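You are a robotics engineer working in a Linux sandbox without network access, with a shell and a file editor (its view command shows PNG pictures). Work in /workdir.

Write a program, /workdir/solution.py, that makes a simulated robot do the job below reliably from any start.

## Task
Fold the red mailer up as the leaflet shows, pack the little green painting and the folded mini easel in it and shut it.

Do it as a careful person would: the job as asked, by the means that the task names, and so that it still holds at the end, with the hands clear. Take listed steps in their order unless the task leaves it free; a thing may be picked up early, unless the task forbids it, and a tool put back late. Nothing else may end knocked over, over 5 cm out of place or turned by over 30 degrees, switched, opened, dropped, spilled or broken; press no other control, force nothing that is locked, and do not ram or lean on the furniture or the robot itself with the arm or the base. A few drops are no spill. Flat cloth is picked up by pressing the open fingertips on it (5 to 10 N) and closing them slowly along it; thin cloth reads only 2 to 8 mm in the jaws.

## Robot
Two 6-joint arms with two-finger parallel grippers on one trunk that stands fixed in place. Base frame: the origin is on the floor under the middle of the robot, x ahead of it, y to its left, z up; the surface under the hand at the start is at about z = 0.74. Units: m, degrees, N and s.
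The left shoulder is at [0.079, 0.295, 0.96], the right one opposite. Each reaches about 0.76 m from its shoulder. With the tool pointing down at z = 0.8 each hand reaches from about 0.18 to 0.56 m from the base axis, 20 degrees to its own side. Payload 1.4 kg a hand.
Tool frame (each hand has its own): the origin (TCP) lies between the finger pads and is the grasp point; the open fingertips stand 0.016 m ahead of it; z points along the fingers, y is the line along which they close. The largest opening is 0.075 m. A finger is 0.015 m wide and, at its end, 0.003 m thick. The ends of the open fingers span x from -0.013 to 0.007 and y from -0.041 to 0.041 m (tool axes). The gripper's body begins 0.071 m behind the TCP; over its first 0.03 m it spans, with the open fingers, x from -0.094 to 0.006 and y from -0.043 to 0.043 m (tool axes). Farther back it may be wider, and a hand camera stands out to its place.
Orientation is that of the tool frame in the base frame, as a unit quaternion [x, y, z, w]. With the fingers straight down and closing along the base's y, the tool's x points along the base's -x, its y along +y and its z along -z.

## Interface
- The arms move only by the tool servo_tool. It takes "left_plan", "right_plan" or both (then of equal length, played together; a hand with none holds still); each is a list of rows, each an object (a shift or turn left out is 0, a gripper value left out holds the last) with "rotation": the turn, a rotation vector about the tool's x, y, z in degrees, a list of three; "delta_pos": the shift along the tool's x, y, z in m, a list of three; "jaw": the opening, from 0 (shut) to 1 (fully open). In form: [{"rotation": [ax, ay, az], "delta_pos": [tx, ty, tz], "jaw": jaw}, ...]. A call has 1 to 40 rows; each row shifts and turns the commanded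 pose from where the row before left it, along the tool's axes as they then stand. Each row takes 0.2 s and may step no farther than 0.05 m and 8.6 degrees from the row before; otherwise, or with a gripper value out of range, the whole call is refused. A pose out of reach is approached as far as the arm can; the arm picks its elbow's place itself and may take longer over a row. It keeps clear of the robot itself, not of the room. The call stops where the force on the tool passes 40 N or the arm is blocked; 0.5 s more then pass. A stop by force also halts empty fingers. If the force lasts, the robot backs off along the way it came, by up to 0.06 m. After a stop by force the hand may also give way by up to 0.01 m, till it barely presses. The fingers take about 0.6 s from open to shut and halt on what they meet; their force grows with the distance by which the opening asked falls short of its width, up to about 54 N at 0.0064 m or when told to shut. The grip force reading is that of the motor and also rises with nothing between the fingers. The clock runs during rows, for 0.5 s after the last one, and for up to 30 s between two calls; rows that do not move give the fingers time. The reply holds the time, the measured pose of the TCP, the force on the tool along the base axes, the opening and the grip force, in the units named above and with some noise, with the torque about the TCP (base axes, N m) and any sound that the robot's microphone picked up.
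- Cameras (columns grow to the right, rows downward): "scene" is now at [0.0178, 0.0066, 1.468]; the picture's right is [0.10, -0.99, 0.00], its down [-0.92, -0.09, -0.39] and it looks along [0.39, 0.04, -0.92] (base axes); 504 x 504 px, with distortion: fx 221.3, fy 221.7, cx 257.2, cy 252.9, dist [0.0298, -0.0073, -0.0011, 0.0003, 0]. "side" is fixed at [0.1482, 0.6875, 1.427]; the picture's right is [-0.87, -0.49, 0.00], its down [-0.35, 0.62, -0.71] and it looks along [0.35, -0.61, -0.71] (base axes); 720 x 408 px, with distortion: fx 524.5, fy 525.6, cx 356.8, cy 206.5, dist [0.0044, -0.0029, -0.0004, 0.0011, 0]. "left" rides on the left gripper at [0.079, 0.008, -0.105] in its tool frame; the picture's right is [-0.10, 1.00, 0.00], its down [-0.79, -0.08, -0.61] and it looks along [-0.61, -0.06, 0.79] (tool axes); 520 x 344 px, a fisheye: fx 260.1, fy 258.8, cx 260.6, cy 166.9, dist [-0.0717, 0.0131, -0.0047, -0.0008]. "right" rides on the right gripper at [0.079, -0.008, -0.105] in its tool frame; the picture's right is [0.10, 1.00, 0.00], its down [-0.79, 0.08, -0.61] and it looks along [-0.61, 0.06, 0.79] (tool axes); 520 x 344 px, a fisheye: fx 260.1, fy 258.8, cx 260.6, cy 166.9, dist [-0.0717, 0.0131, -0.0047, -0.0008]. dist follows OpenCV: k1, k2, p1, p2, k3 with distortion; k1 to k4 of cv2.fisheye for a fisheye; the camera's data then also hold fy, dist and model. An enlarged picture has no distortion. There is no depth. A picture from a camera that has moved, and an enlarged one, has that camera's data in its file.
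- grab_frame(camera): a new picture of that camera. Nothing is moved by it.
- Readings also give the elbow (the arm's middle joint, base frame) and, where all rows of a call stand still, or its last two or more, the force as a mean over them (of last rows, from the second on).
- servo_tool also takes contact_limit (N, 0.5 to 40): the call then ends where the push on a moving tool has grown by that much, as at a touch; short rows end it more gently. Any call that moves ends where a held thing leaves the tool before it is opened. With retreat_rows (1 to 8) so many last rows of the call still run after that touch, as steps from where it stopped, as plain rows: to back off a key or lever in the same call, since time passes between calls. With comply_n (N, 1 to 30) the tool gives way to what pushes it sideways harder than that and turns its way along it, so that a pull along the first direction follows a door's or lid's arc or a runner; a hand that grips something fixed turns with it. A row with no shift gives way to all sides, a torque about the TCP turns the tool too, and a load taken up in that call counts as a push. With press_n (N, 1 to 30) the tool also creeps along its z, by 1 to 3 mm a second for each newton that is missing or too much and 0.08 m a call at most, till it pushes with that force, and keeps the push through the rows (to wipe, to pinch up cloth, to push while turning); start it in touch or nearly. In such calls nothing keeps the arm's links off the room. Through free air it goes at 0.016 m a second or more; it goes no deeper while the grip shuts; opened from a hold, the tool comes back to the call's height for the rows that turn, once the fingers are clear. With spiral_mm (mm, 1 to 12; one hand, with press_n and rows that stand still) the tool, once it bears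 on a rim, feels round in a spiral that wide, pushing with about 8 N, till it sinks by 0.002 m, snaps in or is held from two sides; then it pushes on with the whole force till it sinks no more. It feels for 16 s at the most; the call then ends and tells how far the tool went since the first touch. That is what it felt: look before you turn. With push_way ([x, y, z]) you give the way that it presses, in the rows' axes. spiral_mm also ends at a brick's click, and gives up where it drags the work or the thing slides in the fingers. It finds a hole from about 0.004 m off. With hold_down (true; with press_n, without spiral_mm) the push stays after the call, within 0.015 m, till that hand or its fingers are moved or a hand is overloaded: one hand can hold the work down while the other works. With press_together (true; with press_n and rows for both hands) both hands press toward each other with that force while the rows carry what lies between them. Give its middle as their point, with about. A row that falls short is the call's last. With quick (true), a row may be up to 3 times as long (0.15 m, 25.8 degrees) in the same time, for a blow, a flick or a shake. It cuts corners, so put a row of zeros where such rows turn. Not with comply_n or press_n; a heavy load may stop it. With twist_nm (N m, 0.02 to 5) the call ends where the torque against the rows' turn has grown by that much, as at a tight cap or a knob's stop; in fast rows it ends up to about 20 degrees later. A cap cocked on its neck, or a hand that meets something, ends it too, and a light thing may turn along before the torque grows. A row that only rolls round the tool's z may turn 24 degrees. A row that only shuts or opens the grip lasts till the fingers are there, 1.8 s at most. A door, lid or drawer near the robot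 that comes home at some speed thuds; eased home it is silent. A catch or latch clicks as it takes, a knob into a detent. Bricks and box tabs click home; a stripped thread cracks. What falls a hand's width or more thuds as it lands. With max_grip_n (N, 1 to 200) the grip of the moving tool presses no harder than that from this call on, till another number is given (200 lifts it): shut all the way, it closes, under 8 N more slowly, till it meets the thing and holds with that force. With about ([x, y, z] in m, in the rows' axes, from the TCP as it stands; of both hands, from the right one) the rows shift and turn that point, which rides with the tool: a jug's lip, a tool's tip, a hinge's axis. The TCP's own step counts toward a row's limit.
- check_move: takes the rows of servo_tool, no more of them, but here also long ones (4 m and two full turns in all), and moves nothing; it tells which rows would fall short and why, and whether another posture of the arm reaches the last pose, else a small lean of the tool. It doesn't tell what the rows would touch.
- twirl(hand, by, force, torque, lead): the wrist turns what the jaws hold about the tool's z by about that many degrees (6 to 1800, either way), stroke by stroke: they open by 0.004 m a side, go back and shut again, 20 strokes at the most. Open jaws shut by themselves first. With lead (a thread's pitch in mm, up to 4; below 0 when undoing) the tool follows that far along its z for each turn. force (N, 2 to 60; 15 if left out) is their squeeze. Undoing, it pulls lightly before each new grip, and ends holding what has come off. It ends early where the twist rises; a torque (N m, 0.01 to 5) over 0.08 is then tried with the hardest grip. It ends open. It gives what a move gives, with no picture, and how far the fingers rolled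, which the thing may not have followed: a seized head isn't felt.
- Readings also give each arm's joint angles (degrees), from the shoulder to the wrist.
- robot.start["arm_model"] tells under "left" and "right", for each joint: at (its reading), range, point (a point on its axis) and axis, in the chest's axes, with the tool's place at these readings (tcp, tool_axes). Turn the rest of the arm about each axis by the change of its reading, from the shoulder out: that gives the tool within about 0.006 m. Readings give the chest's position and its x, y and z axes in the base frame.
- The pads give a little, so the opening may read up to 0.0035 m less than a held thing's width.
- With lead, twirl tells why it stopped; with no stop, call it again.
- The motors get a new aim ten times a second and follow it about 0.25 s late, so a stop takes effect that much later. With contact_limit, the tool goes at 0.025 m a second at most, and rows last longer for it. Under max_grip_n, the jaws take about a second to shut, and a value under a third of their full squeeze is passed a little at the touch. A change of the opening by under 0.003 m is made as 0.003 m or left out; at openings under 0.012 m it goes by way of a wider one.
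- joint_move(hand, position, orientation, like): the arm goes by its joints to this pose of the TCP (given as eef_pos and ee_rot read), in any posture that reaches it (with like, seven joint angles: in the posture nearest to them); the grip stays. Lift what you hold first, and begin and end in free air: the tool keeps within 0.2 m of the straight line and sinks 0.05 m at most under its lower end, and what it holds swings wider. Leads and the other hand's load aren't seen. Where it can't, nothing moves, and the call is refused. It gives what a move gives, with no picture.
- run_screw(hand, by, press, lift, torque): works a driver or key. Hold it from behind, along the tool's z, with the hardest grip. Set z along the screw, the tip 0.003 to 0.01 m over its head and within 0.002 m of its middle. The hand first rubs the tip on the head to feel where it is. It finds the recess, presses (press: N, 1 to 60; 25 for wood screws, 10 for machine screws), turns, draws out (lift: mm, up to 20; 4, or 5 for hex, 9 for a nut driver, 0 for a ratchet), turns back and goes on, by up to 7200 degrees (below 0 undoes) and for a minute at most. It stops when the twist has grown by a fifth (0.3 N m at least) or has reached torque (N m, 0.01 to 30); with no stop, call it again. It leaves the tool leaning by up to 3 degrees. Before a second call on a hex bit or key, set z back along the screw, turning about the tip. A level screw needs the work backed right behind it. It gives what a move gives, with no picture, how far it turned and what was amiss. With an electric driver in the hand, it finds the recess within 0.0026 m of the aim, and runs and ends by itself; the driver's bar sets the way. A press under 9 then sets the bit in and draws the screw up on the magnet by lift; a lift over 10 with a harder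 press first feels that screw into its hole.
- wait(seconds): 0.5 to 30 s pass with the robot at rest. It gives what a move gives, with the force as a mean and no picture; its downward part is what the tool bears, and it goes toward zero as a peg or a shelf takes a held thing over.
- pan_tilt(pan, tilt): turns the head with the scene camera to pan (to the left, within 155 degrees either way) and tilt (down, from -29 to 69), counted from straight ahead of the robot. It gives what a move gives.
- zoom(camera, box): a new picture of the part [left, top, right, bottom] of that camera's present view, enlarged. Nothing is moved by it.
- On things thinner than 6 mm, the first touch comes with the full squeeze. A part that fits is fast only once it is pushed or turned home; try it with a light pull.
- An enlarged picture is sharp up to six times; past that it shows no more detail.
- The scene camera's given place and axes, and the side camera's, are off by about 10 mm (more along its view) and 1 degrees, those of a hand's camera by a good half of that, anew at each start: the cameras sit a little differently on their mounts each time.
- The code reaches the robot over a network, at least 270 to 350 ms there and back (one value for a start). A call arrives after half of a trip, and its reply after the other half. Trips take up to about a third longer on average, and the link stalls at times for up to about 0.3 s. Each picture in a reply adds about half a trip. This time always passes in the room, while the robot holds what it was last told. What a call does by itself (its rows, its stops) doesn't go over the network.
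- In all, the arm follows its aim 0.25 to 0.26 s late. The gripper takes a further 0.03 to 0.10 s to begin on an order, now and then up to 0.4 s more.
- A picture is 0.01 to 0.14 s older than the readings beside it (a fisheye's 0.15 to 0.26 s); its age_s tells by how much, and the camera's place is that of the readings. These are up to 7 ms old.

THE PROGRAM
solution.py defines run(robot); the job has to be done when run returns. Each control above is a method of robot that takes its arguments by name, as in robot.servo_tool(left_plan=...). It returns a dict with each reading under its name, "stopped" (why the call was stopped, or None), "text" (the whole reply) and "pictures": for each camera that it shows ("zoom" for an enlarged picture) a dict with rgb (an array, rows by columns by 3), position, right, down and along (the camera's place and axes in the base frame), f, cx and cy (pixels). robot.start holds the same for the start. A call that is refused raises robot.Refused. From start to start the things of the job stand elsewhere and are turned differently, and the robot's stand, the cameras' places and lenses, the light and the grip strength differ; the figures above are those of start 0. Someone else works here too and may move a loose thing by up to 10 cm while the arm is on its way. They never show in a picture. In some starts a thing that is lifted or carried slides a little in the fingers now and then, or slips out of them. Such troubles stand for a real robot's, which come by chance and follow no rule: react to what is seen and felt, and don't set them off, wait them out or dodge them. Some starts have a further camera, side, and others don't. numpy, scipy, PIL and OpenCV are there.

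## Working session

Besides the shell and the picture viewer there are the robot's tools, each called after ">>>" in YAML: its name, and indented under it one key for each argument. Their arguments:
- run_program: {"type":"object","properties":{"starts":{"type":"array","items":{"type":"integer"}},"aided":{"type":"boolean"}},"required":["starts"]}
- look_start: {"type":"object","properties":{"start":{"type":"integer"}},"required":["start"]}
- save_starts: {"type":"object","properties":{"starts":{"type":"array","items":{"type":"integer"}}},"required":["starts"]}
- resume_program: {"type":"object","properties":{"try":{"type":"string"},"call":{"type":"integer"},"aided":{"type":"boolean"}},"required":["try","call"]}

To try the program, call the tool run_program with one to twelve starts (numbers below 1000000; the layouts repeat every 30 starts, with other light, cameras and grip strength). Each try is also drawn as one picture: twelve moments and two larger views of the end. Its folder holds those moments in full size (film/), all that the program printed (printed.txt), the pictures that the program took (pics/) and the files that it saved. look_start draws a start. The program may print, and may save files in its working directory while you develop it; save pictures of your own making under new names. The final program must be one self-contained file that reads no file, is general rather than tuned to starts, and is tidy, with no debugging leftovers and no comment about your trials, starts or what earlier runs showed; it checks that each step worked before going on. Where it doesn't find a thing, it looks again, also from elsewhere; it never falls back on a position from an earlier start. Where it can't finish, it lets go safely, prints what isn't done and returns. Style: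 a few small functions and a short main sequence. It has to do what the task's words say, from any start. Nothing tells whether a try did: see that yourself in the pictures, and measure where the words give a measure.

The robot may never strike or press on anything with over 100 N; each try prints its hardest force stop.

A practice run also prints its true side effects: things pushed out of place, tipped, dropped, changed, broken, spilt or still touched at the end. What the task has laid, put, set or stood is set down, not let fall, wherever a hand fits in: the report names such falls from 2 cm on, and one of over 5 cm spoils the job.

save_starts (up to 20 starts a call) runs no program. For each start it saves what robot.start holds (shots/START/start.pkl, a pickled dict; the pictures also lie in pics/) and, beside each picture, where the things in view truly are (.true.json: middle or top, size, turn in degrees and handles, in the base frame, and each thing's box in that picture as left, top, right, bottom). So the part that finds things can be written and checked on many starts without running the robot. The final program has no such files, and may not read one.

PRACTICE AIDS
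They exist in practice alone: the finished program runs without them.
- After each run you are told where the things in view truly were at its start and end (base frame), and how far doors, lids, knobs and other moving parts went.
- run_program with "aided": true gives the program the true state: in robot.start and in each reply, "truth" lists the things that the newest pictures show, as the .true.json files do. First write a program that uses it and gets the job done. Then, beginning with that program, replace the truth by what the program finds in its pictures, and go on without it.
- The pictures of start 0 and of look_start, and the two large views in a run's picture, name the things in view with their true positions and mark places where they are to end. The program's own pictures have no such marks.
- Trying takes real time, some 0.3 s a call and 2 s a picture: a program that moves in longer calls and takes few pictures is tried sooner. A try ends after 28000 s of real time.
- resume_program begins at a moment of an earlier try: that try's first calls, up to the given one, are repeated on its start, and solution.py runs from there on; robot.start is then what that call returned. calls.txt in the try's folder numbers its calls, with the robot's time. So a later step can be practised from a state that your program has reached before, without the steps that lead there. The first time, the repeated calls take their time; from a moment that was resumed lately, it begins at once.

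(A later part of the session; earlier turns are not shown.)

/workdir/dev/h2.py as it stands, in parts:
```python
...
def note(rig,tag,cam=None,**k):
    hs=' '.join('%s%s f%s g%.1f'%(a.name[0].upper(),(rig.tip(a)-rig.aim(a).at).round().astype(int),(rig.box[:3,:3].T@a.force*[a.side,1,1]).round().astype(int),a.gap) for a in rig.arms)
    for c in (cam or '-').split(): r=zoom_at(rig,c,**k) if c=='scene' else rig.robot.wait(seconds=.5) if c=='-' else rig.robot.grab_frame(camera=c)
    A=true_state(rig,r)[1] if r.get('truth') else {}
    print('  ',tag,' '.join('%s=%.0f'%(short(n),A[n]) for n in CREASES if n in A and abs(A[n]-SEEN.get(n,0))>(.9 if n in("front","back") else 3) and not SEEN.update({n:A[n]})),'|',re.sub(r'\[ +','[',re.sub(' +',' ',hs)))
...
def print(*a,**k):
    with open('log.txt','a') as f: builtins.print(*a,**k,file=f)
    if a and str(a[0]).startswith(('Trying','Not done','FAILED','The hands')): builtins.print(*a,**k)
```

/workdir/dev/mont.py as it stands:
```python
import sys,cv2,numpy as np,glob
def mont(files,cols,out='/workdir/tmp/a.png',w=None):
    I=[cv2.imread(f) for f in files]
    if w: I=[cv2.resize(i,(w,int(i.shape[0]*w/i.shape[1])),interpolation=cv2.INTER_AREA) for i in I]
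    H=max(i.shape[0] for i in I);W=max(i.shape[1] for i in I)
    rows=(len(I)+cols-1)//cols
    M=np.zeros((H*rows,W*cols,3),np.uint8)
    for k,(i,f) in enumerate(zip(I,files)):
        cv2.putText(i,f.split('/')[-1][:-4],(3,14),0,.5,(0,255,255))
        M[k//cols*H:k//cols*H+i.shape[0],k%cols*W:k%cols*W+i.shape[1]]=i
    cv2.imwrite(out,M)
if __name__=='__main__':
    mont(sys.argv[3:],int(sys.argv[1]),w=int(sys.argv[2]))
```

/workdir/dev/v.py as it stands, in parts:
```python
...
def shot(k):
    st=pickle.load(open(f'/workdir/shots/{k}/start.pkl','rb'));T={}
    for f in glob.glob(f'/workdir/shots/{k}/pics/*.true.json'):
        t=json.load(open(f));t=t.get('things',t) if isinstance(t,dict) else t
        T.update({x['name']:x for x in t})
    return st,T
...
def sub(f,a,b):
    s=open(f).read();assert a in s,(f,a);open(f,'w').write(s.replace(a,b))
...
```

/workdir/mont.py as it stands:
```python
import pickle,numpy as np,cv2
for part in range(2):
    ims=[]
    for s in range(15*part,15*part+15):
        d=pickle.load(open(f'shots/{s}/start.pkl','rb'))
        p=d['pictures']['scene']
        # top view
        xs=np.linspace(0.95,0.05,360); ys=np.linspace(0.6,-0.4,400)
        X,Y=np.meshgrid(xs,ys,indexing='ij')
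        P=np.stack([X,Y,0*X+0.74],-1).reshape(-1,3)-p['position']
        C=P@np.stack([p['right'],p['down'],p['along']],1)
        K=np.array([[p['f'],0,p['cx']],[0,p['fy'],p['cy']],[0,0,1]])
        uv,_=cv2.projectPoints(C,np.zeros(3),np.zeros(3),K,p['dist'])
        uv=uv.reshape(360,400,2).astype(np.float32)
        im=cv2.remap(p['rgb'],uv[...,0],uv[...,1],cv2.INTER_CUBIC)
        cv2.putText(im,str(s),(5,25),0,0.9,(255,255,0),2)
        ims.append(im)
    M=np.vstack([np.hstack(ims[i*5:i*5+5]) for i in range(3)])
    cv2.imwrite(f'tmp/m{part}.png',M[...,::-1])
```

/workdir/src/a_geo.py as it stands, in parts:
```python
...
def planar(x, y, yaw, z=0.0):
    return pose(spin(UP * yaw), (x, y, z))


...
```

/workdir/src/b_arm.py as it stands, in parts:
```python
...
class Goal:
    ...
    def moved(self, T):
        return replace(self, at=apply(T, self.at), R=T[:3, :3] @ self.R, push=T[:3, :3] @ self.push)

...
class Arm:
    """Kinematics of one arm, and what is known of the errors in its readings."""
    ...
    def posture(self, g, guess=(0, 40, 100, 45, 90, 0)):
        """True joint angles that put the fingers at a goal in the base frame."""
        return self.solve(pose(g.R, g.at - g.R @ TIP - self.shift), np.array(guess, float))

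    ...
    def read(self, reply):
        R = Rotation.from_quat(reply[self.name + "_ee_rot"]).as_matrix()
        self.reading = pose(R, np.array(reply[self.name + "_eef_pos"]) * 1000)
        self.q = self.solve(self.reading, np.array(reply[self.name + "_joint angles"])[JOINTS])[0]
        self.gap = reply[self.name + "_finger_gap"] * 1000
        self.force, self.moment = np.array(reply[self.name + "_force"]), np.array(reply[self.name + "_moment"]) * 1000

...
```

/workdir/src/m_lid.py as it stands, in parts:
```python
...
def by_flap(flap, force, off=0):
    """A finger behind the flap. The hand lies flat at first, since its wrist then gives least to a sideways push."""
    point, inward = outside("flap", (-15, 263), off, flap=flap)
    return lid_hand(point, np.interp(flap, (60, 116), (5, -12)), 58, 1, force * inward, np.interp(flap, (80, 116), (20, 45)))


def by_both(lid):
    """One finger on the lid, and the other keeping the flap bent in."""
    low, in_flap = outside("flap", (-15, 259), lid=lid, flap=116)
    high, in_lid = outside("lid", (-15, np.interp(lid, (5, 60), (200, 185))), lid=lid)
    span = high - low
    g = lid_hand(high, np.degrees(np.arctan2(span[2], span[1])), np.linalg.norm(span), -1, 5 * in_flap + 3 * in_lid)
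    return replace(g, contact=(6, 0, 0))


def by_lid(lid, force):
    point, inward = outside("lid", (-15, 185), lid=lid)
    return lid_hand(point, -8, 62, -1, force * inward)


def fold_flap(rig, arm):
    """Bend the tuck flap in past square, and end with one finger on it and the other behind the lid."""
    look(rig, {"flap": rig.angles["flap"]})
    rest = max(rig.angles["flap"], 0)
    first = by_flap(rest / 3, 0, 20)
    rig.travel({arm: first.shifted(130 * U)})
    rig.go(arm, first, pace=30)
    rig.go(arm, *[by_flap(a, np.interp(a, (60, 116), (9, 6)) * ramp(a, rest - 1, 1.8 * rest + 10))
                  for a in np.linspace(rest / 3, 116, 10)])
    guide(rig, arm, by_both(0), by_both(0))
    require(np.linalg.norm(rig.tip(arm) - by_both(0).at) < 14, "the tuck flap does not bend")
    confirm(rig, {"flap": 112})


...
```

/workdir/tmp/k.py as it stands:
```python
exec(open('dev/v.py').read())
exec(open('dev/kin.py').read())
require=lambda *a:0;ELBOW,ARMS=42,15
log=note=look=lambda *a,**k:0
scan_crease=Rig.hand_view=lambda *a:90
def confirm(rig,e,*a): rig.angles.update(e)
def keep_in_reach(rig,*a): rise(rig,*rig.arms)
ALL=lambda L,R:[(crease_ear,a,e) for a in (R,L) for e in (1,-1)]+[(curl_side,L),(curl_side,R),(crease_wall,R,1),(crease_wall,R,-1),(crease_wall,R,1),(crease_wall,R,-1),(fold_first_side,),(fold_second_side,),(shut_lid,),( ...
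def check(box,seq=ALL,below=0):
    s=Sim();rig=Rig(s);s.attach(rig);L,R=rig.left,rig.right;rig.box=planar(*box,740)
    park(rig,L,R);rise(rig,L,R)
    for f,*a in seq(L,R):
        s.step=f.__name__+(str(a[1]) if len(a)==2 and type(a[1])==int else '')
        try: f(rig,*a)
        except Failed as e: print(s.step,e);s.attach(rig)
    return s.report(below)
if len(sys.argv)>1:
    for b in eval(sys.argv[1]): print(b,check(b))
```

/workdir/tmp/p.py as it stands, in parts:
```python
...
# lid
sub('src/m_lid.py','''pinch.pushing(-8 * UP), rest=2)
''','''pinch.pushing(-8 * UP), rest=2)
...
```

>>> resume_program:
  try: "092_start38"
  call: 466
  aided: true

```text
start 38: the program ran to its end; ended at 1266 s after 104 calls; force stops 0; side effects: none; picture: runs/102_start38/film.png
truly, at the start (base frame, m): red mailer middle [0.522, 0.159, 0.741], turned 149.0 degrees; little green painting middle [0.355, -0.166, 0.748], turned -46.0 degrees; red mailer inside top [0.52, 0.155, 0.743], turned 149.0 degrees; folded mini easel middle [0.646, -0.095, 0.749], turned 149.0 degrees; drain hopper middle [0.335, 0.64, 0.765], turned -90.0 degrees; catch beaker middle [0.335, 0.415, 0.775], turned -90.0 degrees; red mailer tuck flap middle [0.393, -0.057, 0.741], turned to -0.0 degrees (shut 90.0, open 0.0); thumb nut middle [0.431, 0.415, 0.757], turned -90.0 degrees; red mailer lid middle [0.435, 0.012, 0.741], turned to -0.0 degrees (shut 90.0, open 0.0); red mailer right lid wing middle [0.35, 0.062, 0.741], turned to 0.0 degrees (shut 90.0, open 0.0); thumb nut middle [0.483, 0.415, 0.757], turned -90.0 degrees; spacer tube middle [0.529, 0.415, 0.787], turned -90.0 degrees; red mailer left lid wing middle [0.519, -0.039, 0.741], turned to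 0.0 degrees (shut 90.0, open 0.0); peg board middle [0.505, 0.415, 0.753], turned -90.0 degrees; spacer tube middle [0.579, 0.415, 0.787], turned -90.0 degrees; red mailer back wall middle [0.478, 0.085, 0.741], turned to -0.0 degrees (shut 90.0, open 0.0)
truly, at the end (base frame, m): red mailer middle [0.4, -0.003, 0.741], turned -92.0 degrees; little green painting middle [0.408, -0.042, 0.751], turned -97.0 degrees; red mailer inside top [0.404, -0.003, 0.743], turned -92.0 degrees; folded mini easel middle [0.403, 0.024, 0.752], turned 92.0 degrees; red mailer right wall top middle [0.397, -0.088, 0.801], turned to 88.9 degrees (shut 90.0, open 0.0); red mailer right outer wall middle [0.397, -0.092, 0.771], turned to 89.5 degrees (shut 90.0, open 0.0); red mailer right inner wall middle [0.398, -0.084, 0.772], turned to 90.4 degrees (shut 90.0, open 0.0); red mailer right lid wing middle [0.398, -0.075, 0.777], turned to 102.8 degrees (shut 90.0, open 0.0); red mailer left wall top middle [0.403, 0.082, 0.801], turned to 85.0 degrees (shut 90.0, open 0.0); red mailer left outer wall middle [0.403, 0.085, 0.771], turned to 89.5 degrees (shut 90.0, open 0.0); red mailer left inner wall middle [0.403, 0.078, 0.772], turned to 94.2 degrees (shut 90.0, open 0.0); red mailer lid middle [0.401, -0.003, 0.798], turned to 91.4 degrees (shut 90.0, open 0.0); red mailer left lid wing middle [0.403, 0.069, 0.777], turned to 103.1 degrees (shut 90.0, open 0.0); red mailer left back ear middle [0.434, 0.081, 0.769], turned to 89.5 degrees (shut 90.0, open 0.0); red mailer back wall middle [0.456, -0.005, 0.771], turned to 91.0 degrees (shut 90.0, open 0.0); red mailer tuck flap middle [0.346, -0.001, 0.77], turned to 88.1 degrees (shut 90.0, open 0.0)
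truly, parts that move: red mailer tuck flap turns from 90 (shut) to 0 (open) degrees: -0 at the start, -0 to 115.7 on the way, 88.1 at the end; red mailer lid turns from 90 (shut) to 0 (open) degrees: -0 at the start, -0 to 91.4 on the way, 91.4 at the end; red mailer right lid wing turns from 90 (shut) to 0 (open) degrees: 0 at the start, 0 to 172 on the way, 102.8 at the end; red mailer left lid wing turns from 90 (shut) to 0 (open) degrees: 0 at the start, 0 to 172 on the way, 103.1 at the end; red mailer back wall turns from 90 (shut) to 0 (open) degrees: -0 at the start, -0 to 91.3 on the way, 91 at the end; red mailer left wall top turns from 90 (shut) to 0 (open) degrees: 84.4 at the start, 84.4 to 85 on the way, 85 at the end; red mailer left inner wall turns from 90 (shut) to 0 (open) degrees: 94.8 at the start, 94.2 to 94.9 on the way, 94.2 at the end; red mailer left outer wall turns from 90 (shut) to 0 (open) degrees: 89.5 at the start, 89.5 to 90.4 on the way, 89.5 at the end
```

```bash
cd /workdir; tail -n +7 runs/102*/log.txt;  python3 dev/mont.py 4 480 $(ls runs/102_start38/pics/*right.png | head -12)
```

```text
#38 fold_flap -1 0 y0  flap=4 lw=168  lt:97/84 li:82/95 | g 75 4 f 0 0
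   . front=90 back=90 rw=103 rt=89 ri=90 lbe=90 lw=172 lo=90 lt=84 li=95 | R[-2 -2 2] f[1 -3 0] g57.6 L[-4 -1 2] f[0 -1 11] g4.3
[-17.   18.9  40.9] [ 19.2  34.6  84.5  13.9  28.6 -42.4]
   . flap=6 | R[-1 4 1] f[-1 4 1] g57.5 L[-4 -1 2] f[2 -2 13] g4.3
[-16.4   4.4  38.9] [ 20.1  30.7  91.4   9.1  30.4 -41.2]
   . flap=18 | R[-1 -2 -2] f[0 6 1] g57.3 L[-4 -2 2] f[2 -4 12] g4.3
[-16.7 -10.3  35.9] [ 20.7  29.1  94.7   7.8  30.3 -38.9]
   . flap=32 | R[-2 -7 -7] f[-2 6 1] g57.3 L[-4 -2 2] f[2 -3 12] g4.3
[-16.6 -23.3  29.4] [ 21.2  28.3  97.    7.7  30.  -38.4]
   . flap=36 | R[-1 -3 -4] f[-1 6 3] g57.3 L[-4 -2 1] f[2 -4 12] g4.3
[-16.6 -26.7  27. ] [ 21.5  27.2  99.5   5.1  30.5 -38.4]
   . flap=51 | R[-1 -3 -4] f[0 4 4] g57.3 L[-4 -2 1] f[2 -4 12] g4.3
[-16.3 -32.6  20.9] [ 21.8  26.6 102.3   2.4  30.7 -38.1]
   . flap=66 | R[-1 -3 -5] f[-2 1 6] g57.5 L[-4 -2 1] f[1 -3 11] g4.3
[-16.4 -36.8  13. ] [ 21.9  27.2 103.2   1.7  30.5 -37.5]
   . flap=76 | R[-1 -1 -4] f[0 -2 6] g57.6 L[-4 -2 1] f[1 -1 10] g4.3
[-16.6 -37.6   6.3] [ 21.7  28.9 102.1   2.6  29.9 -35.8]
   . flap=80 | R[-5 12 5] f[-1 0 6] g57.5 L[-4 -2 1] f[0 -2 12] g4.3
[-20.8 -25.3   3.9] [ 22.9  31.9  92.7  15.5  34.3 -41.3]
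   . flap=88 | R[-10 15 10] f[1 0 8] g57.6 L[-4 -2 1] f[0 -2 10] g4.3
[-25.  -21.9  -0.1] [ 24.6  37.3  79.7  32.   38.7 -45.4]
   . flap=112 | R[-13 10 9] f[0 -3 7] g57.8 L[-4 -2 2] f[1 -2 11] g4.3
[-27.8 -24.3  -8. ] [ 26.3  46.3  62.2  51.2  42.4 -48.1]
   . lid=5 flap=108 | R[-6 2 3] f[0 -3 2] g34.5 L[-4 0 1] f[1 -1 12] g4.3
[-21.3 -12.5 -16.4] [ 25.8  52.5  51.4  65.2  40.1 -48.1]
   . flap=112 | R[-8 0 3] f[-4 3 4] g34.5 L[-4 0 1] f[1 -1 12] g4.3
[-18.5 -16.9 -18.7] [ 25.5  50.7  55.6  62.7  39.2 -48. ]
#39 fold_flap -0 2 y0  flap=114 rfe=100 rbe=96  ERR -1 3 y1 t2 lt:98/84 li:82/95 | g 34 4 f 8 13
#40 let_go_lid 2 0 y-0  flap=122  lt:99/84 li:82/95 | g 35 75 f 4 2
   held lfe=90 lw=104 | R[-6 -1 3] f[-2 0 3] g34.6 L[0 -3 -4] f[1 -1 16] g0.0
   .  | R[-3 -3 0] f[-1 4 3] g34.7 L[-1 -3 -4] f[2 -1 16] g0.0
   . back=91 lid=14 flap=116 | R[-5 -2 2] f[0 2 5] g34.5 L[-1 -3 -4] f[2 -1 17] g0.0
   . lid=26 | R[-6 1 4] f[-1 0 5] g37.2 L[-1 -3 -4] f[2 0 17] g0.0
   . lid=38 | R[-8 2 7] f[-1 -1 6] g37.5 L[-1 -3 -4] f[1 0 16] g0.0
   . lid=53 | R[-7 1 5] f[-3 0 3] g41.6 L[-1 -3 -4] f[2 -1 16] g0.0
   . lid=58 | R[-5 3 5] f[1 -3 5] g44.0 L[-1 -3 -4] f[1 0 16] g0.0
   . lid=65 | R[-4 4 3] f[0 -3 3] g43.7 L[-1 -3 -4] f[2 0 16] g0.0
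   . lid=68 | R[-2 6 3] f[1 -3 4] g43.4 L[-1 -3 -4] f[1 0 15] g0.0
   . lid=72 flap=102 | R[-1 2 -3] f[1 -1 2] g60.8 L[-1 -3 -4] f[2 0 16] g0.0
   . lid=91 flap=88 rfe=90 | R[6 -6 -5] f[6 -2 21] g60.3 L[-1 0 -2] f[0 3 -1] g0.0
#41 check_shut 4 -4 y1  rbe=101 rw=90 lbe=99 lw=90  lt:101/85 rw:90/103 li:82/94 lw:90/103 | g 61 0 f 22 17
lid 107.22
```

View /workdir/tmp/a.png

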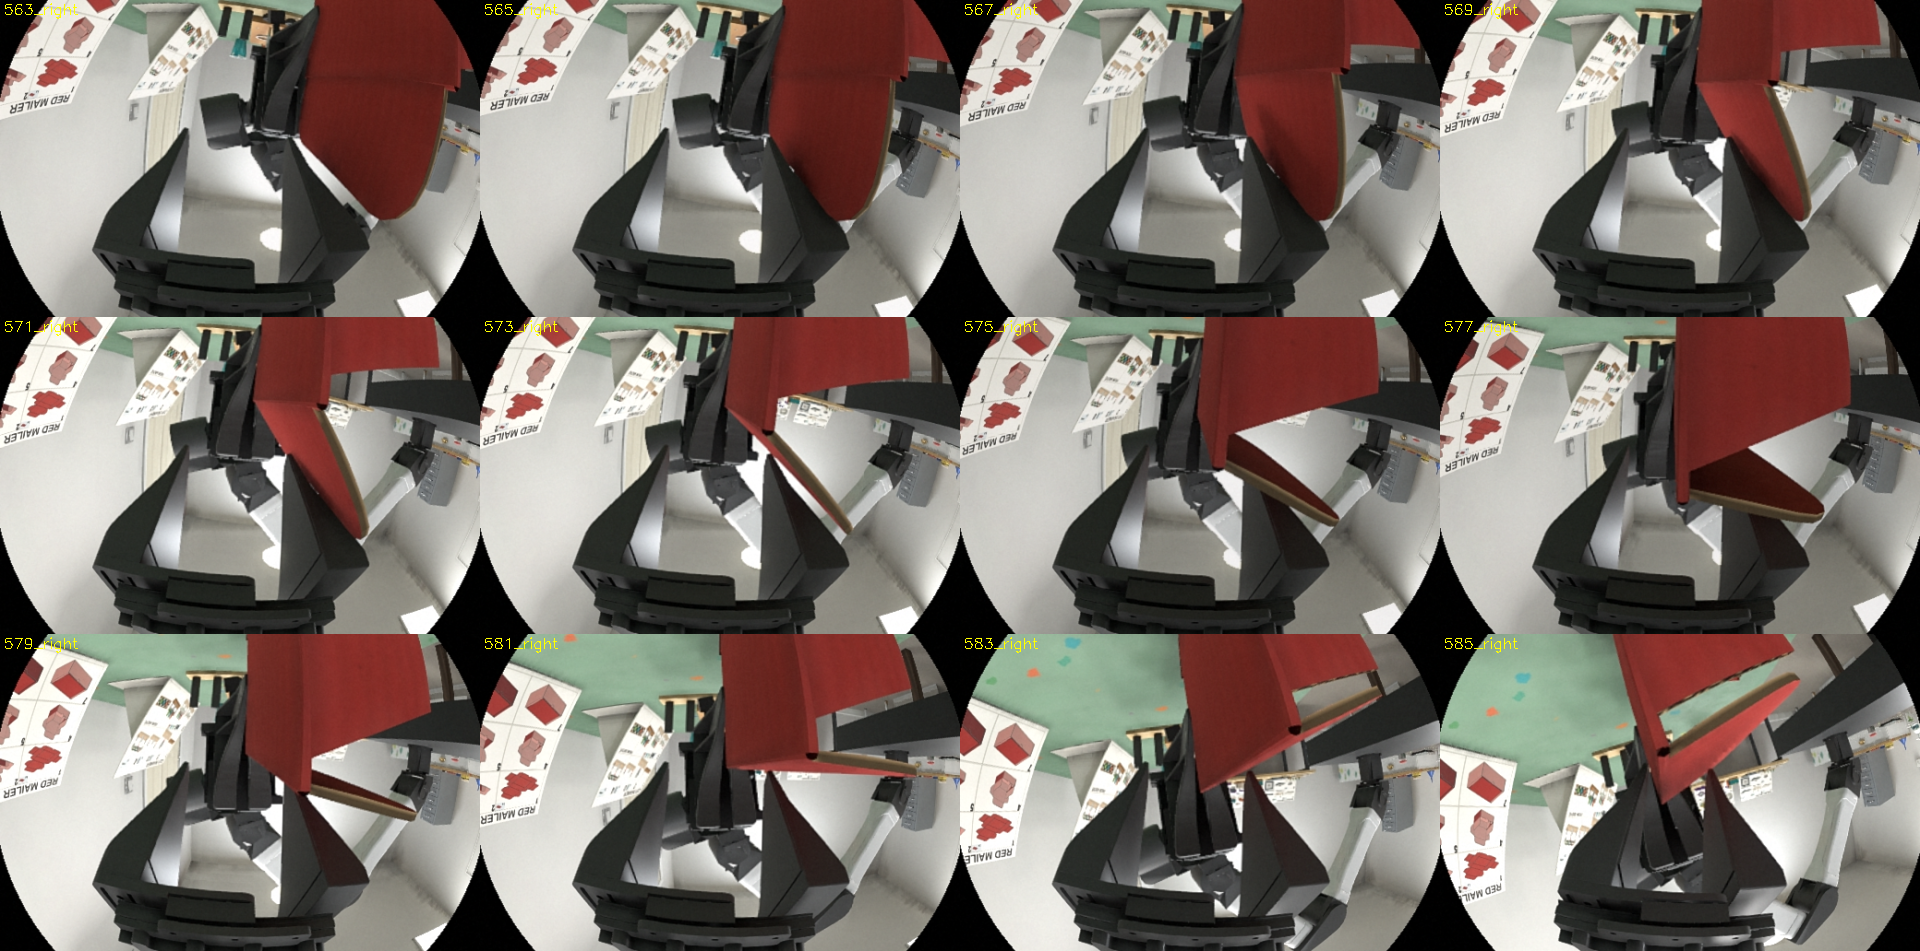

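```bash
cd /workdir && cat > tmp/x.py <<'E'
exec(open('dev/v.py').read())
f='src/m_lid.py'
sub(f,'''    """A finger behind the flap. The hand lies flat at first, since its wrist then gives least to a sideways push."""''','''    """A finger behind the flap. The hand lies flat, since its wrist then gives least to a sideways push."""''')
sub(f,"np.interp(flap, (60, 116), (5, -12)), 58, 1, force * inward, np.interp(flap, (80, 116), (20, 45)))","np.interp(flap, (20, 116), (5, -14)), 58, 1, force * inward, 25)")
sub(f,"np.linalg.norm(span), -1, 5 * in_flap + 3 * in_lid)","np.linalg.norm(span), -1, 5 * in_flap + 3 * in_lid,\n                 np.interp(lid, (0, 55), (25, 45)))")
sub(f,"for a in np.linspace(rest / 3, 116, 10)])","for a in np.linspace(rest / 3, 116, 10)], pace=5)")
exec(open(f).read())
a=Arm('right',shot(14)[0]);B=planar(395,10,-91,740)
for g in [by_flap(x,0) for x in (0,30,60,90,116)]+[by_both(x) for x in (0,17,30,42,52,60,70)]+[by_lid(71,0),by_lid(90,0)]: print(a.posture(g.moved(B))[0])
E
python3 tmp/x.py
```

```text
[ 23.7  29.7  88.8  17.1  36.1 -45. ]
[ 24.5  27.1  93.8  14.8  36.1 -43. ]
[ 24.6  28.3  95.4  14.9  34.3 -39.9]
[ 24.3  31.9  94.9  15.2  32.1 -37.4]
[ 23.5  36.7  91.5  17.1  29.9 -36.1]
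[ 23.4  37.6  89.5  21.   28.  -33.8]
[ 27.9  28.9 101.7  14.7  38.7 -39.9]
[ 31.9  24.  109.9   8.7  47.5 -42.5]
[ 36.2  20.9 117.2   1.8  56.7 -44.3]
[ 40.1  19.6 122.8  -4.8  65.1 -45.6]
[ 42.7  19.6 128.  -13.1  70.4 -46.8]
[ 46.3  21.4 136.4 -29.5  77.8 -49.9]
[ 36.1  28.6 107.3  17.6  51.5 -40.1]
[ 36.5  30.7 110.1  12.5  51.6 -39.7]
```

```bash
cd /workdir && sed -i 's/return lid_hand(point, -8, 62, -1, force \* inward)/return lid_hand(point, 3, 62, -1, force * inward)/' src/m_lid.py && cat > dev/tr.py <<'E'
def _traced(f):
    def g(rig,arm):
        go=rig.go
        def h(a,*k,**kw):
            go(a,*k,**kw)
            if a is arm: note(rig,'.')
        rig.go=h
        try: return f(rig,arm)
        finally: del rig.go
    return g
tuck=_traced(tuck);fold_flap=_traced(fold_flap)
E
python3 tmp/k.py "[(380,10,-91),(412,10,-91),(395,25,-85),(395,-10,-97)]"; ./mk2 dev/h2.py dev/tr.py; cp -r src tmp/src_103
```

```text
(380, 10, -91) 
(412, 10, -91) 
(395, 25, -85) 
(395, -10, -97) 
```

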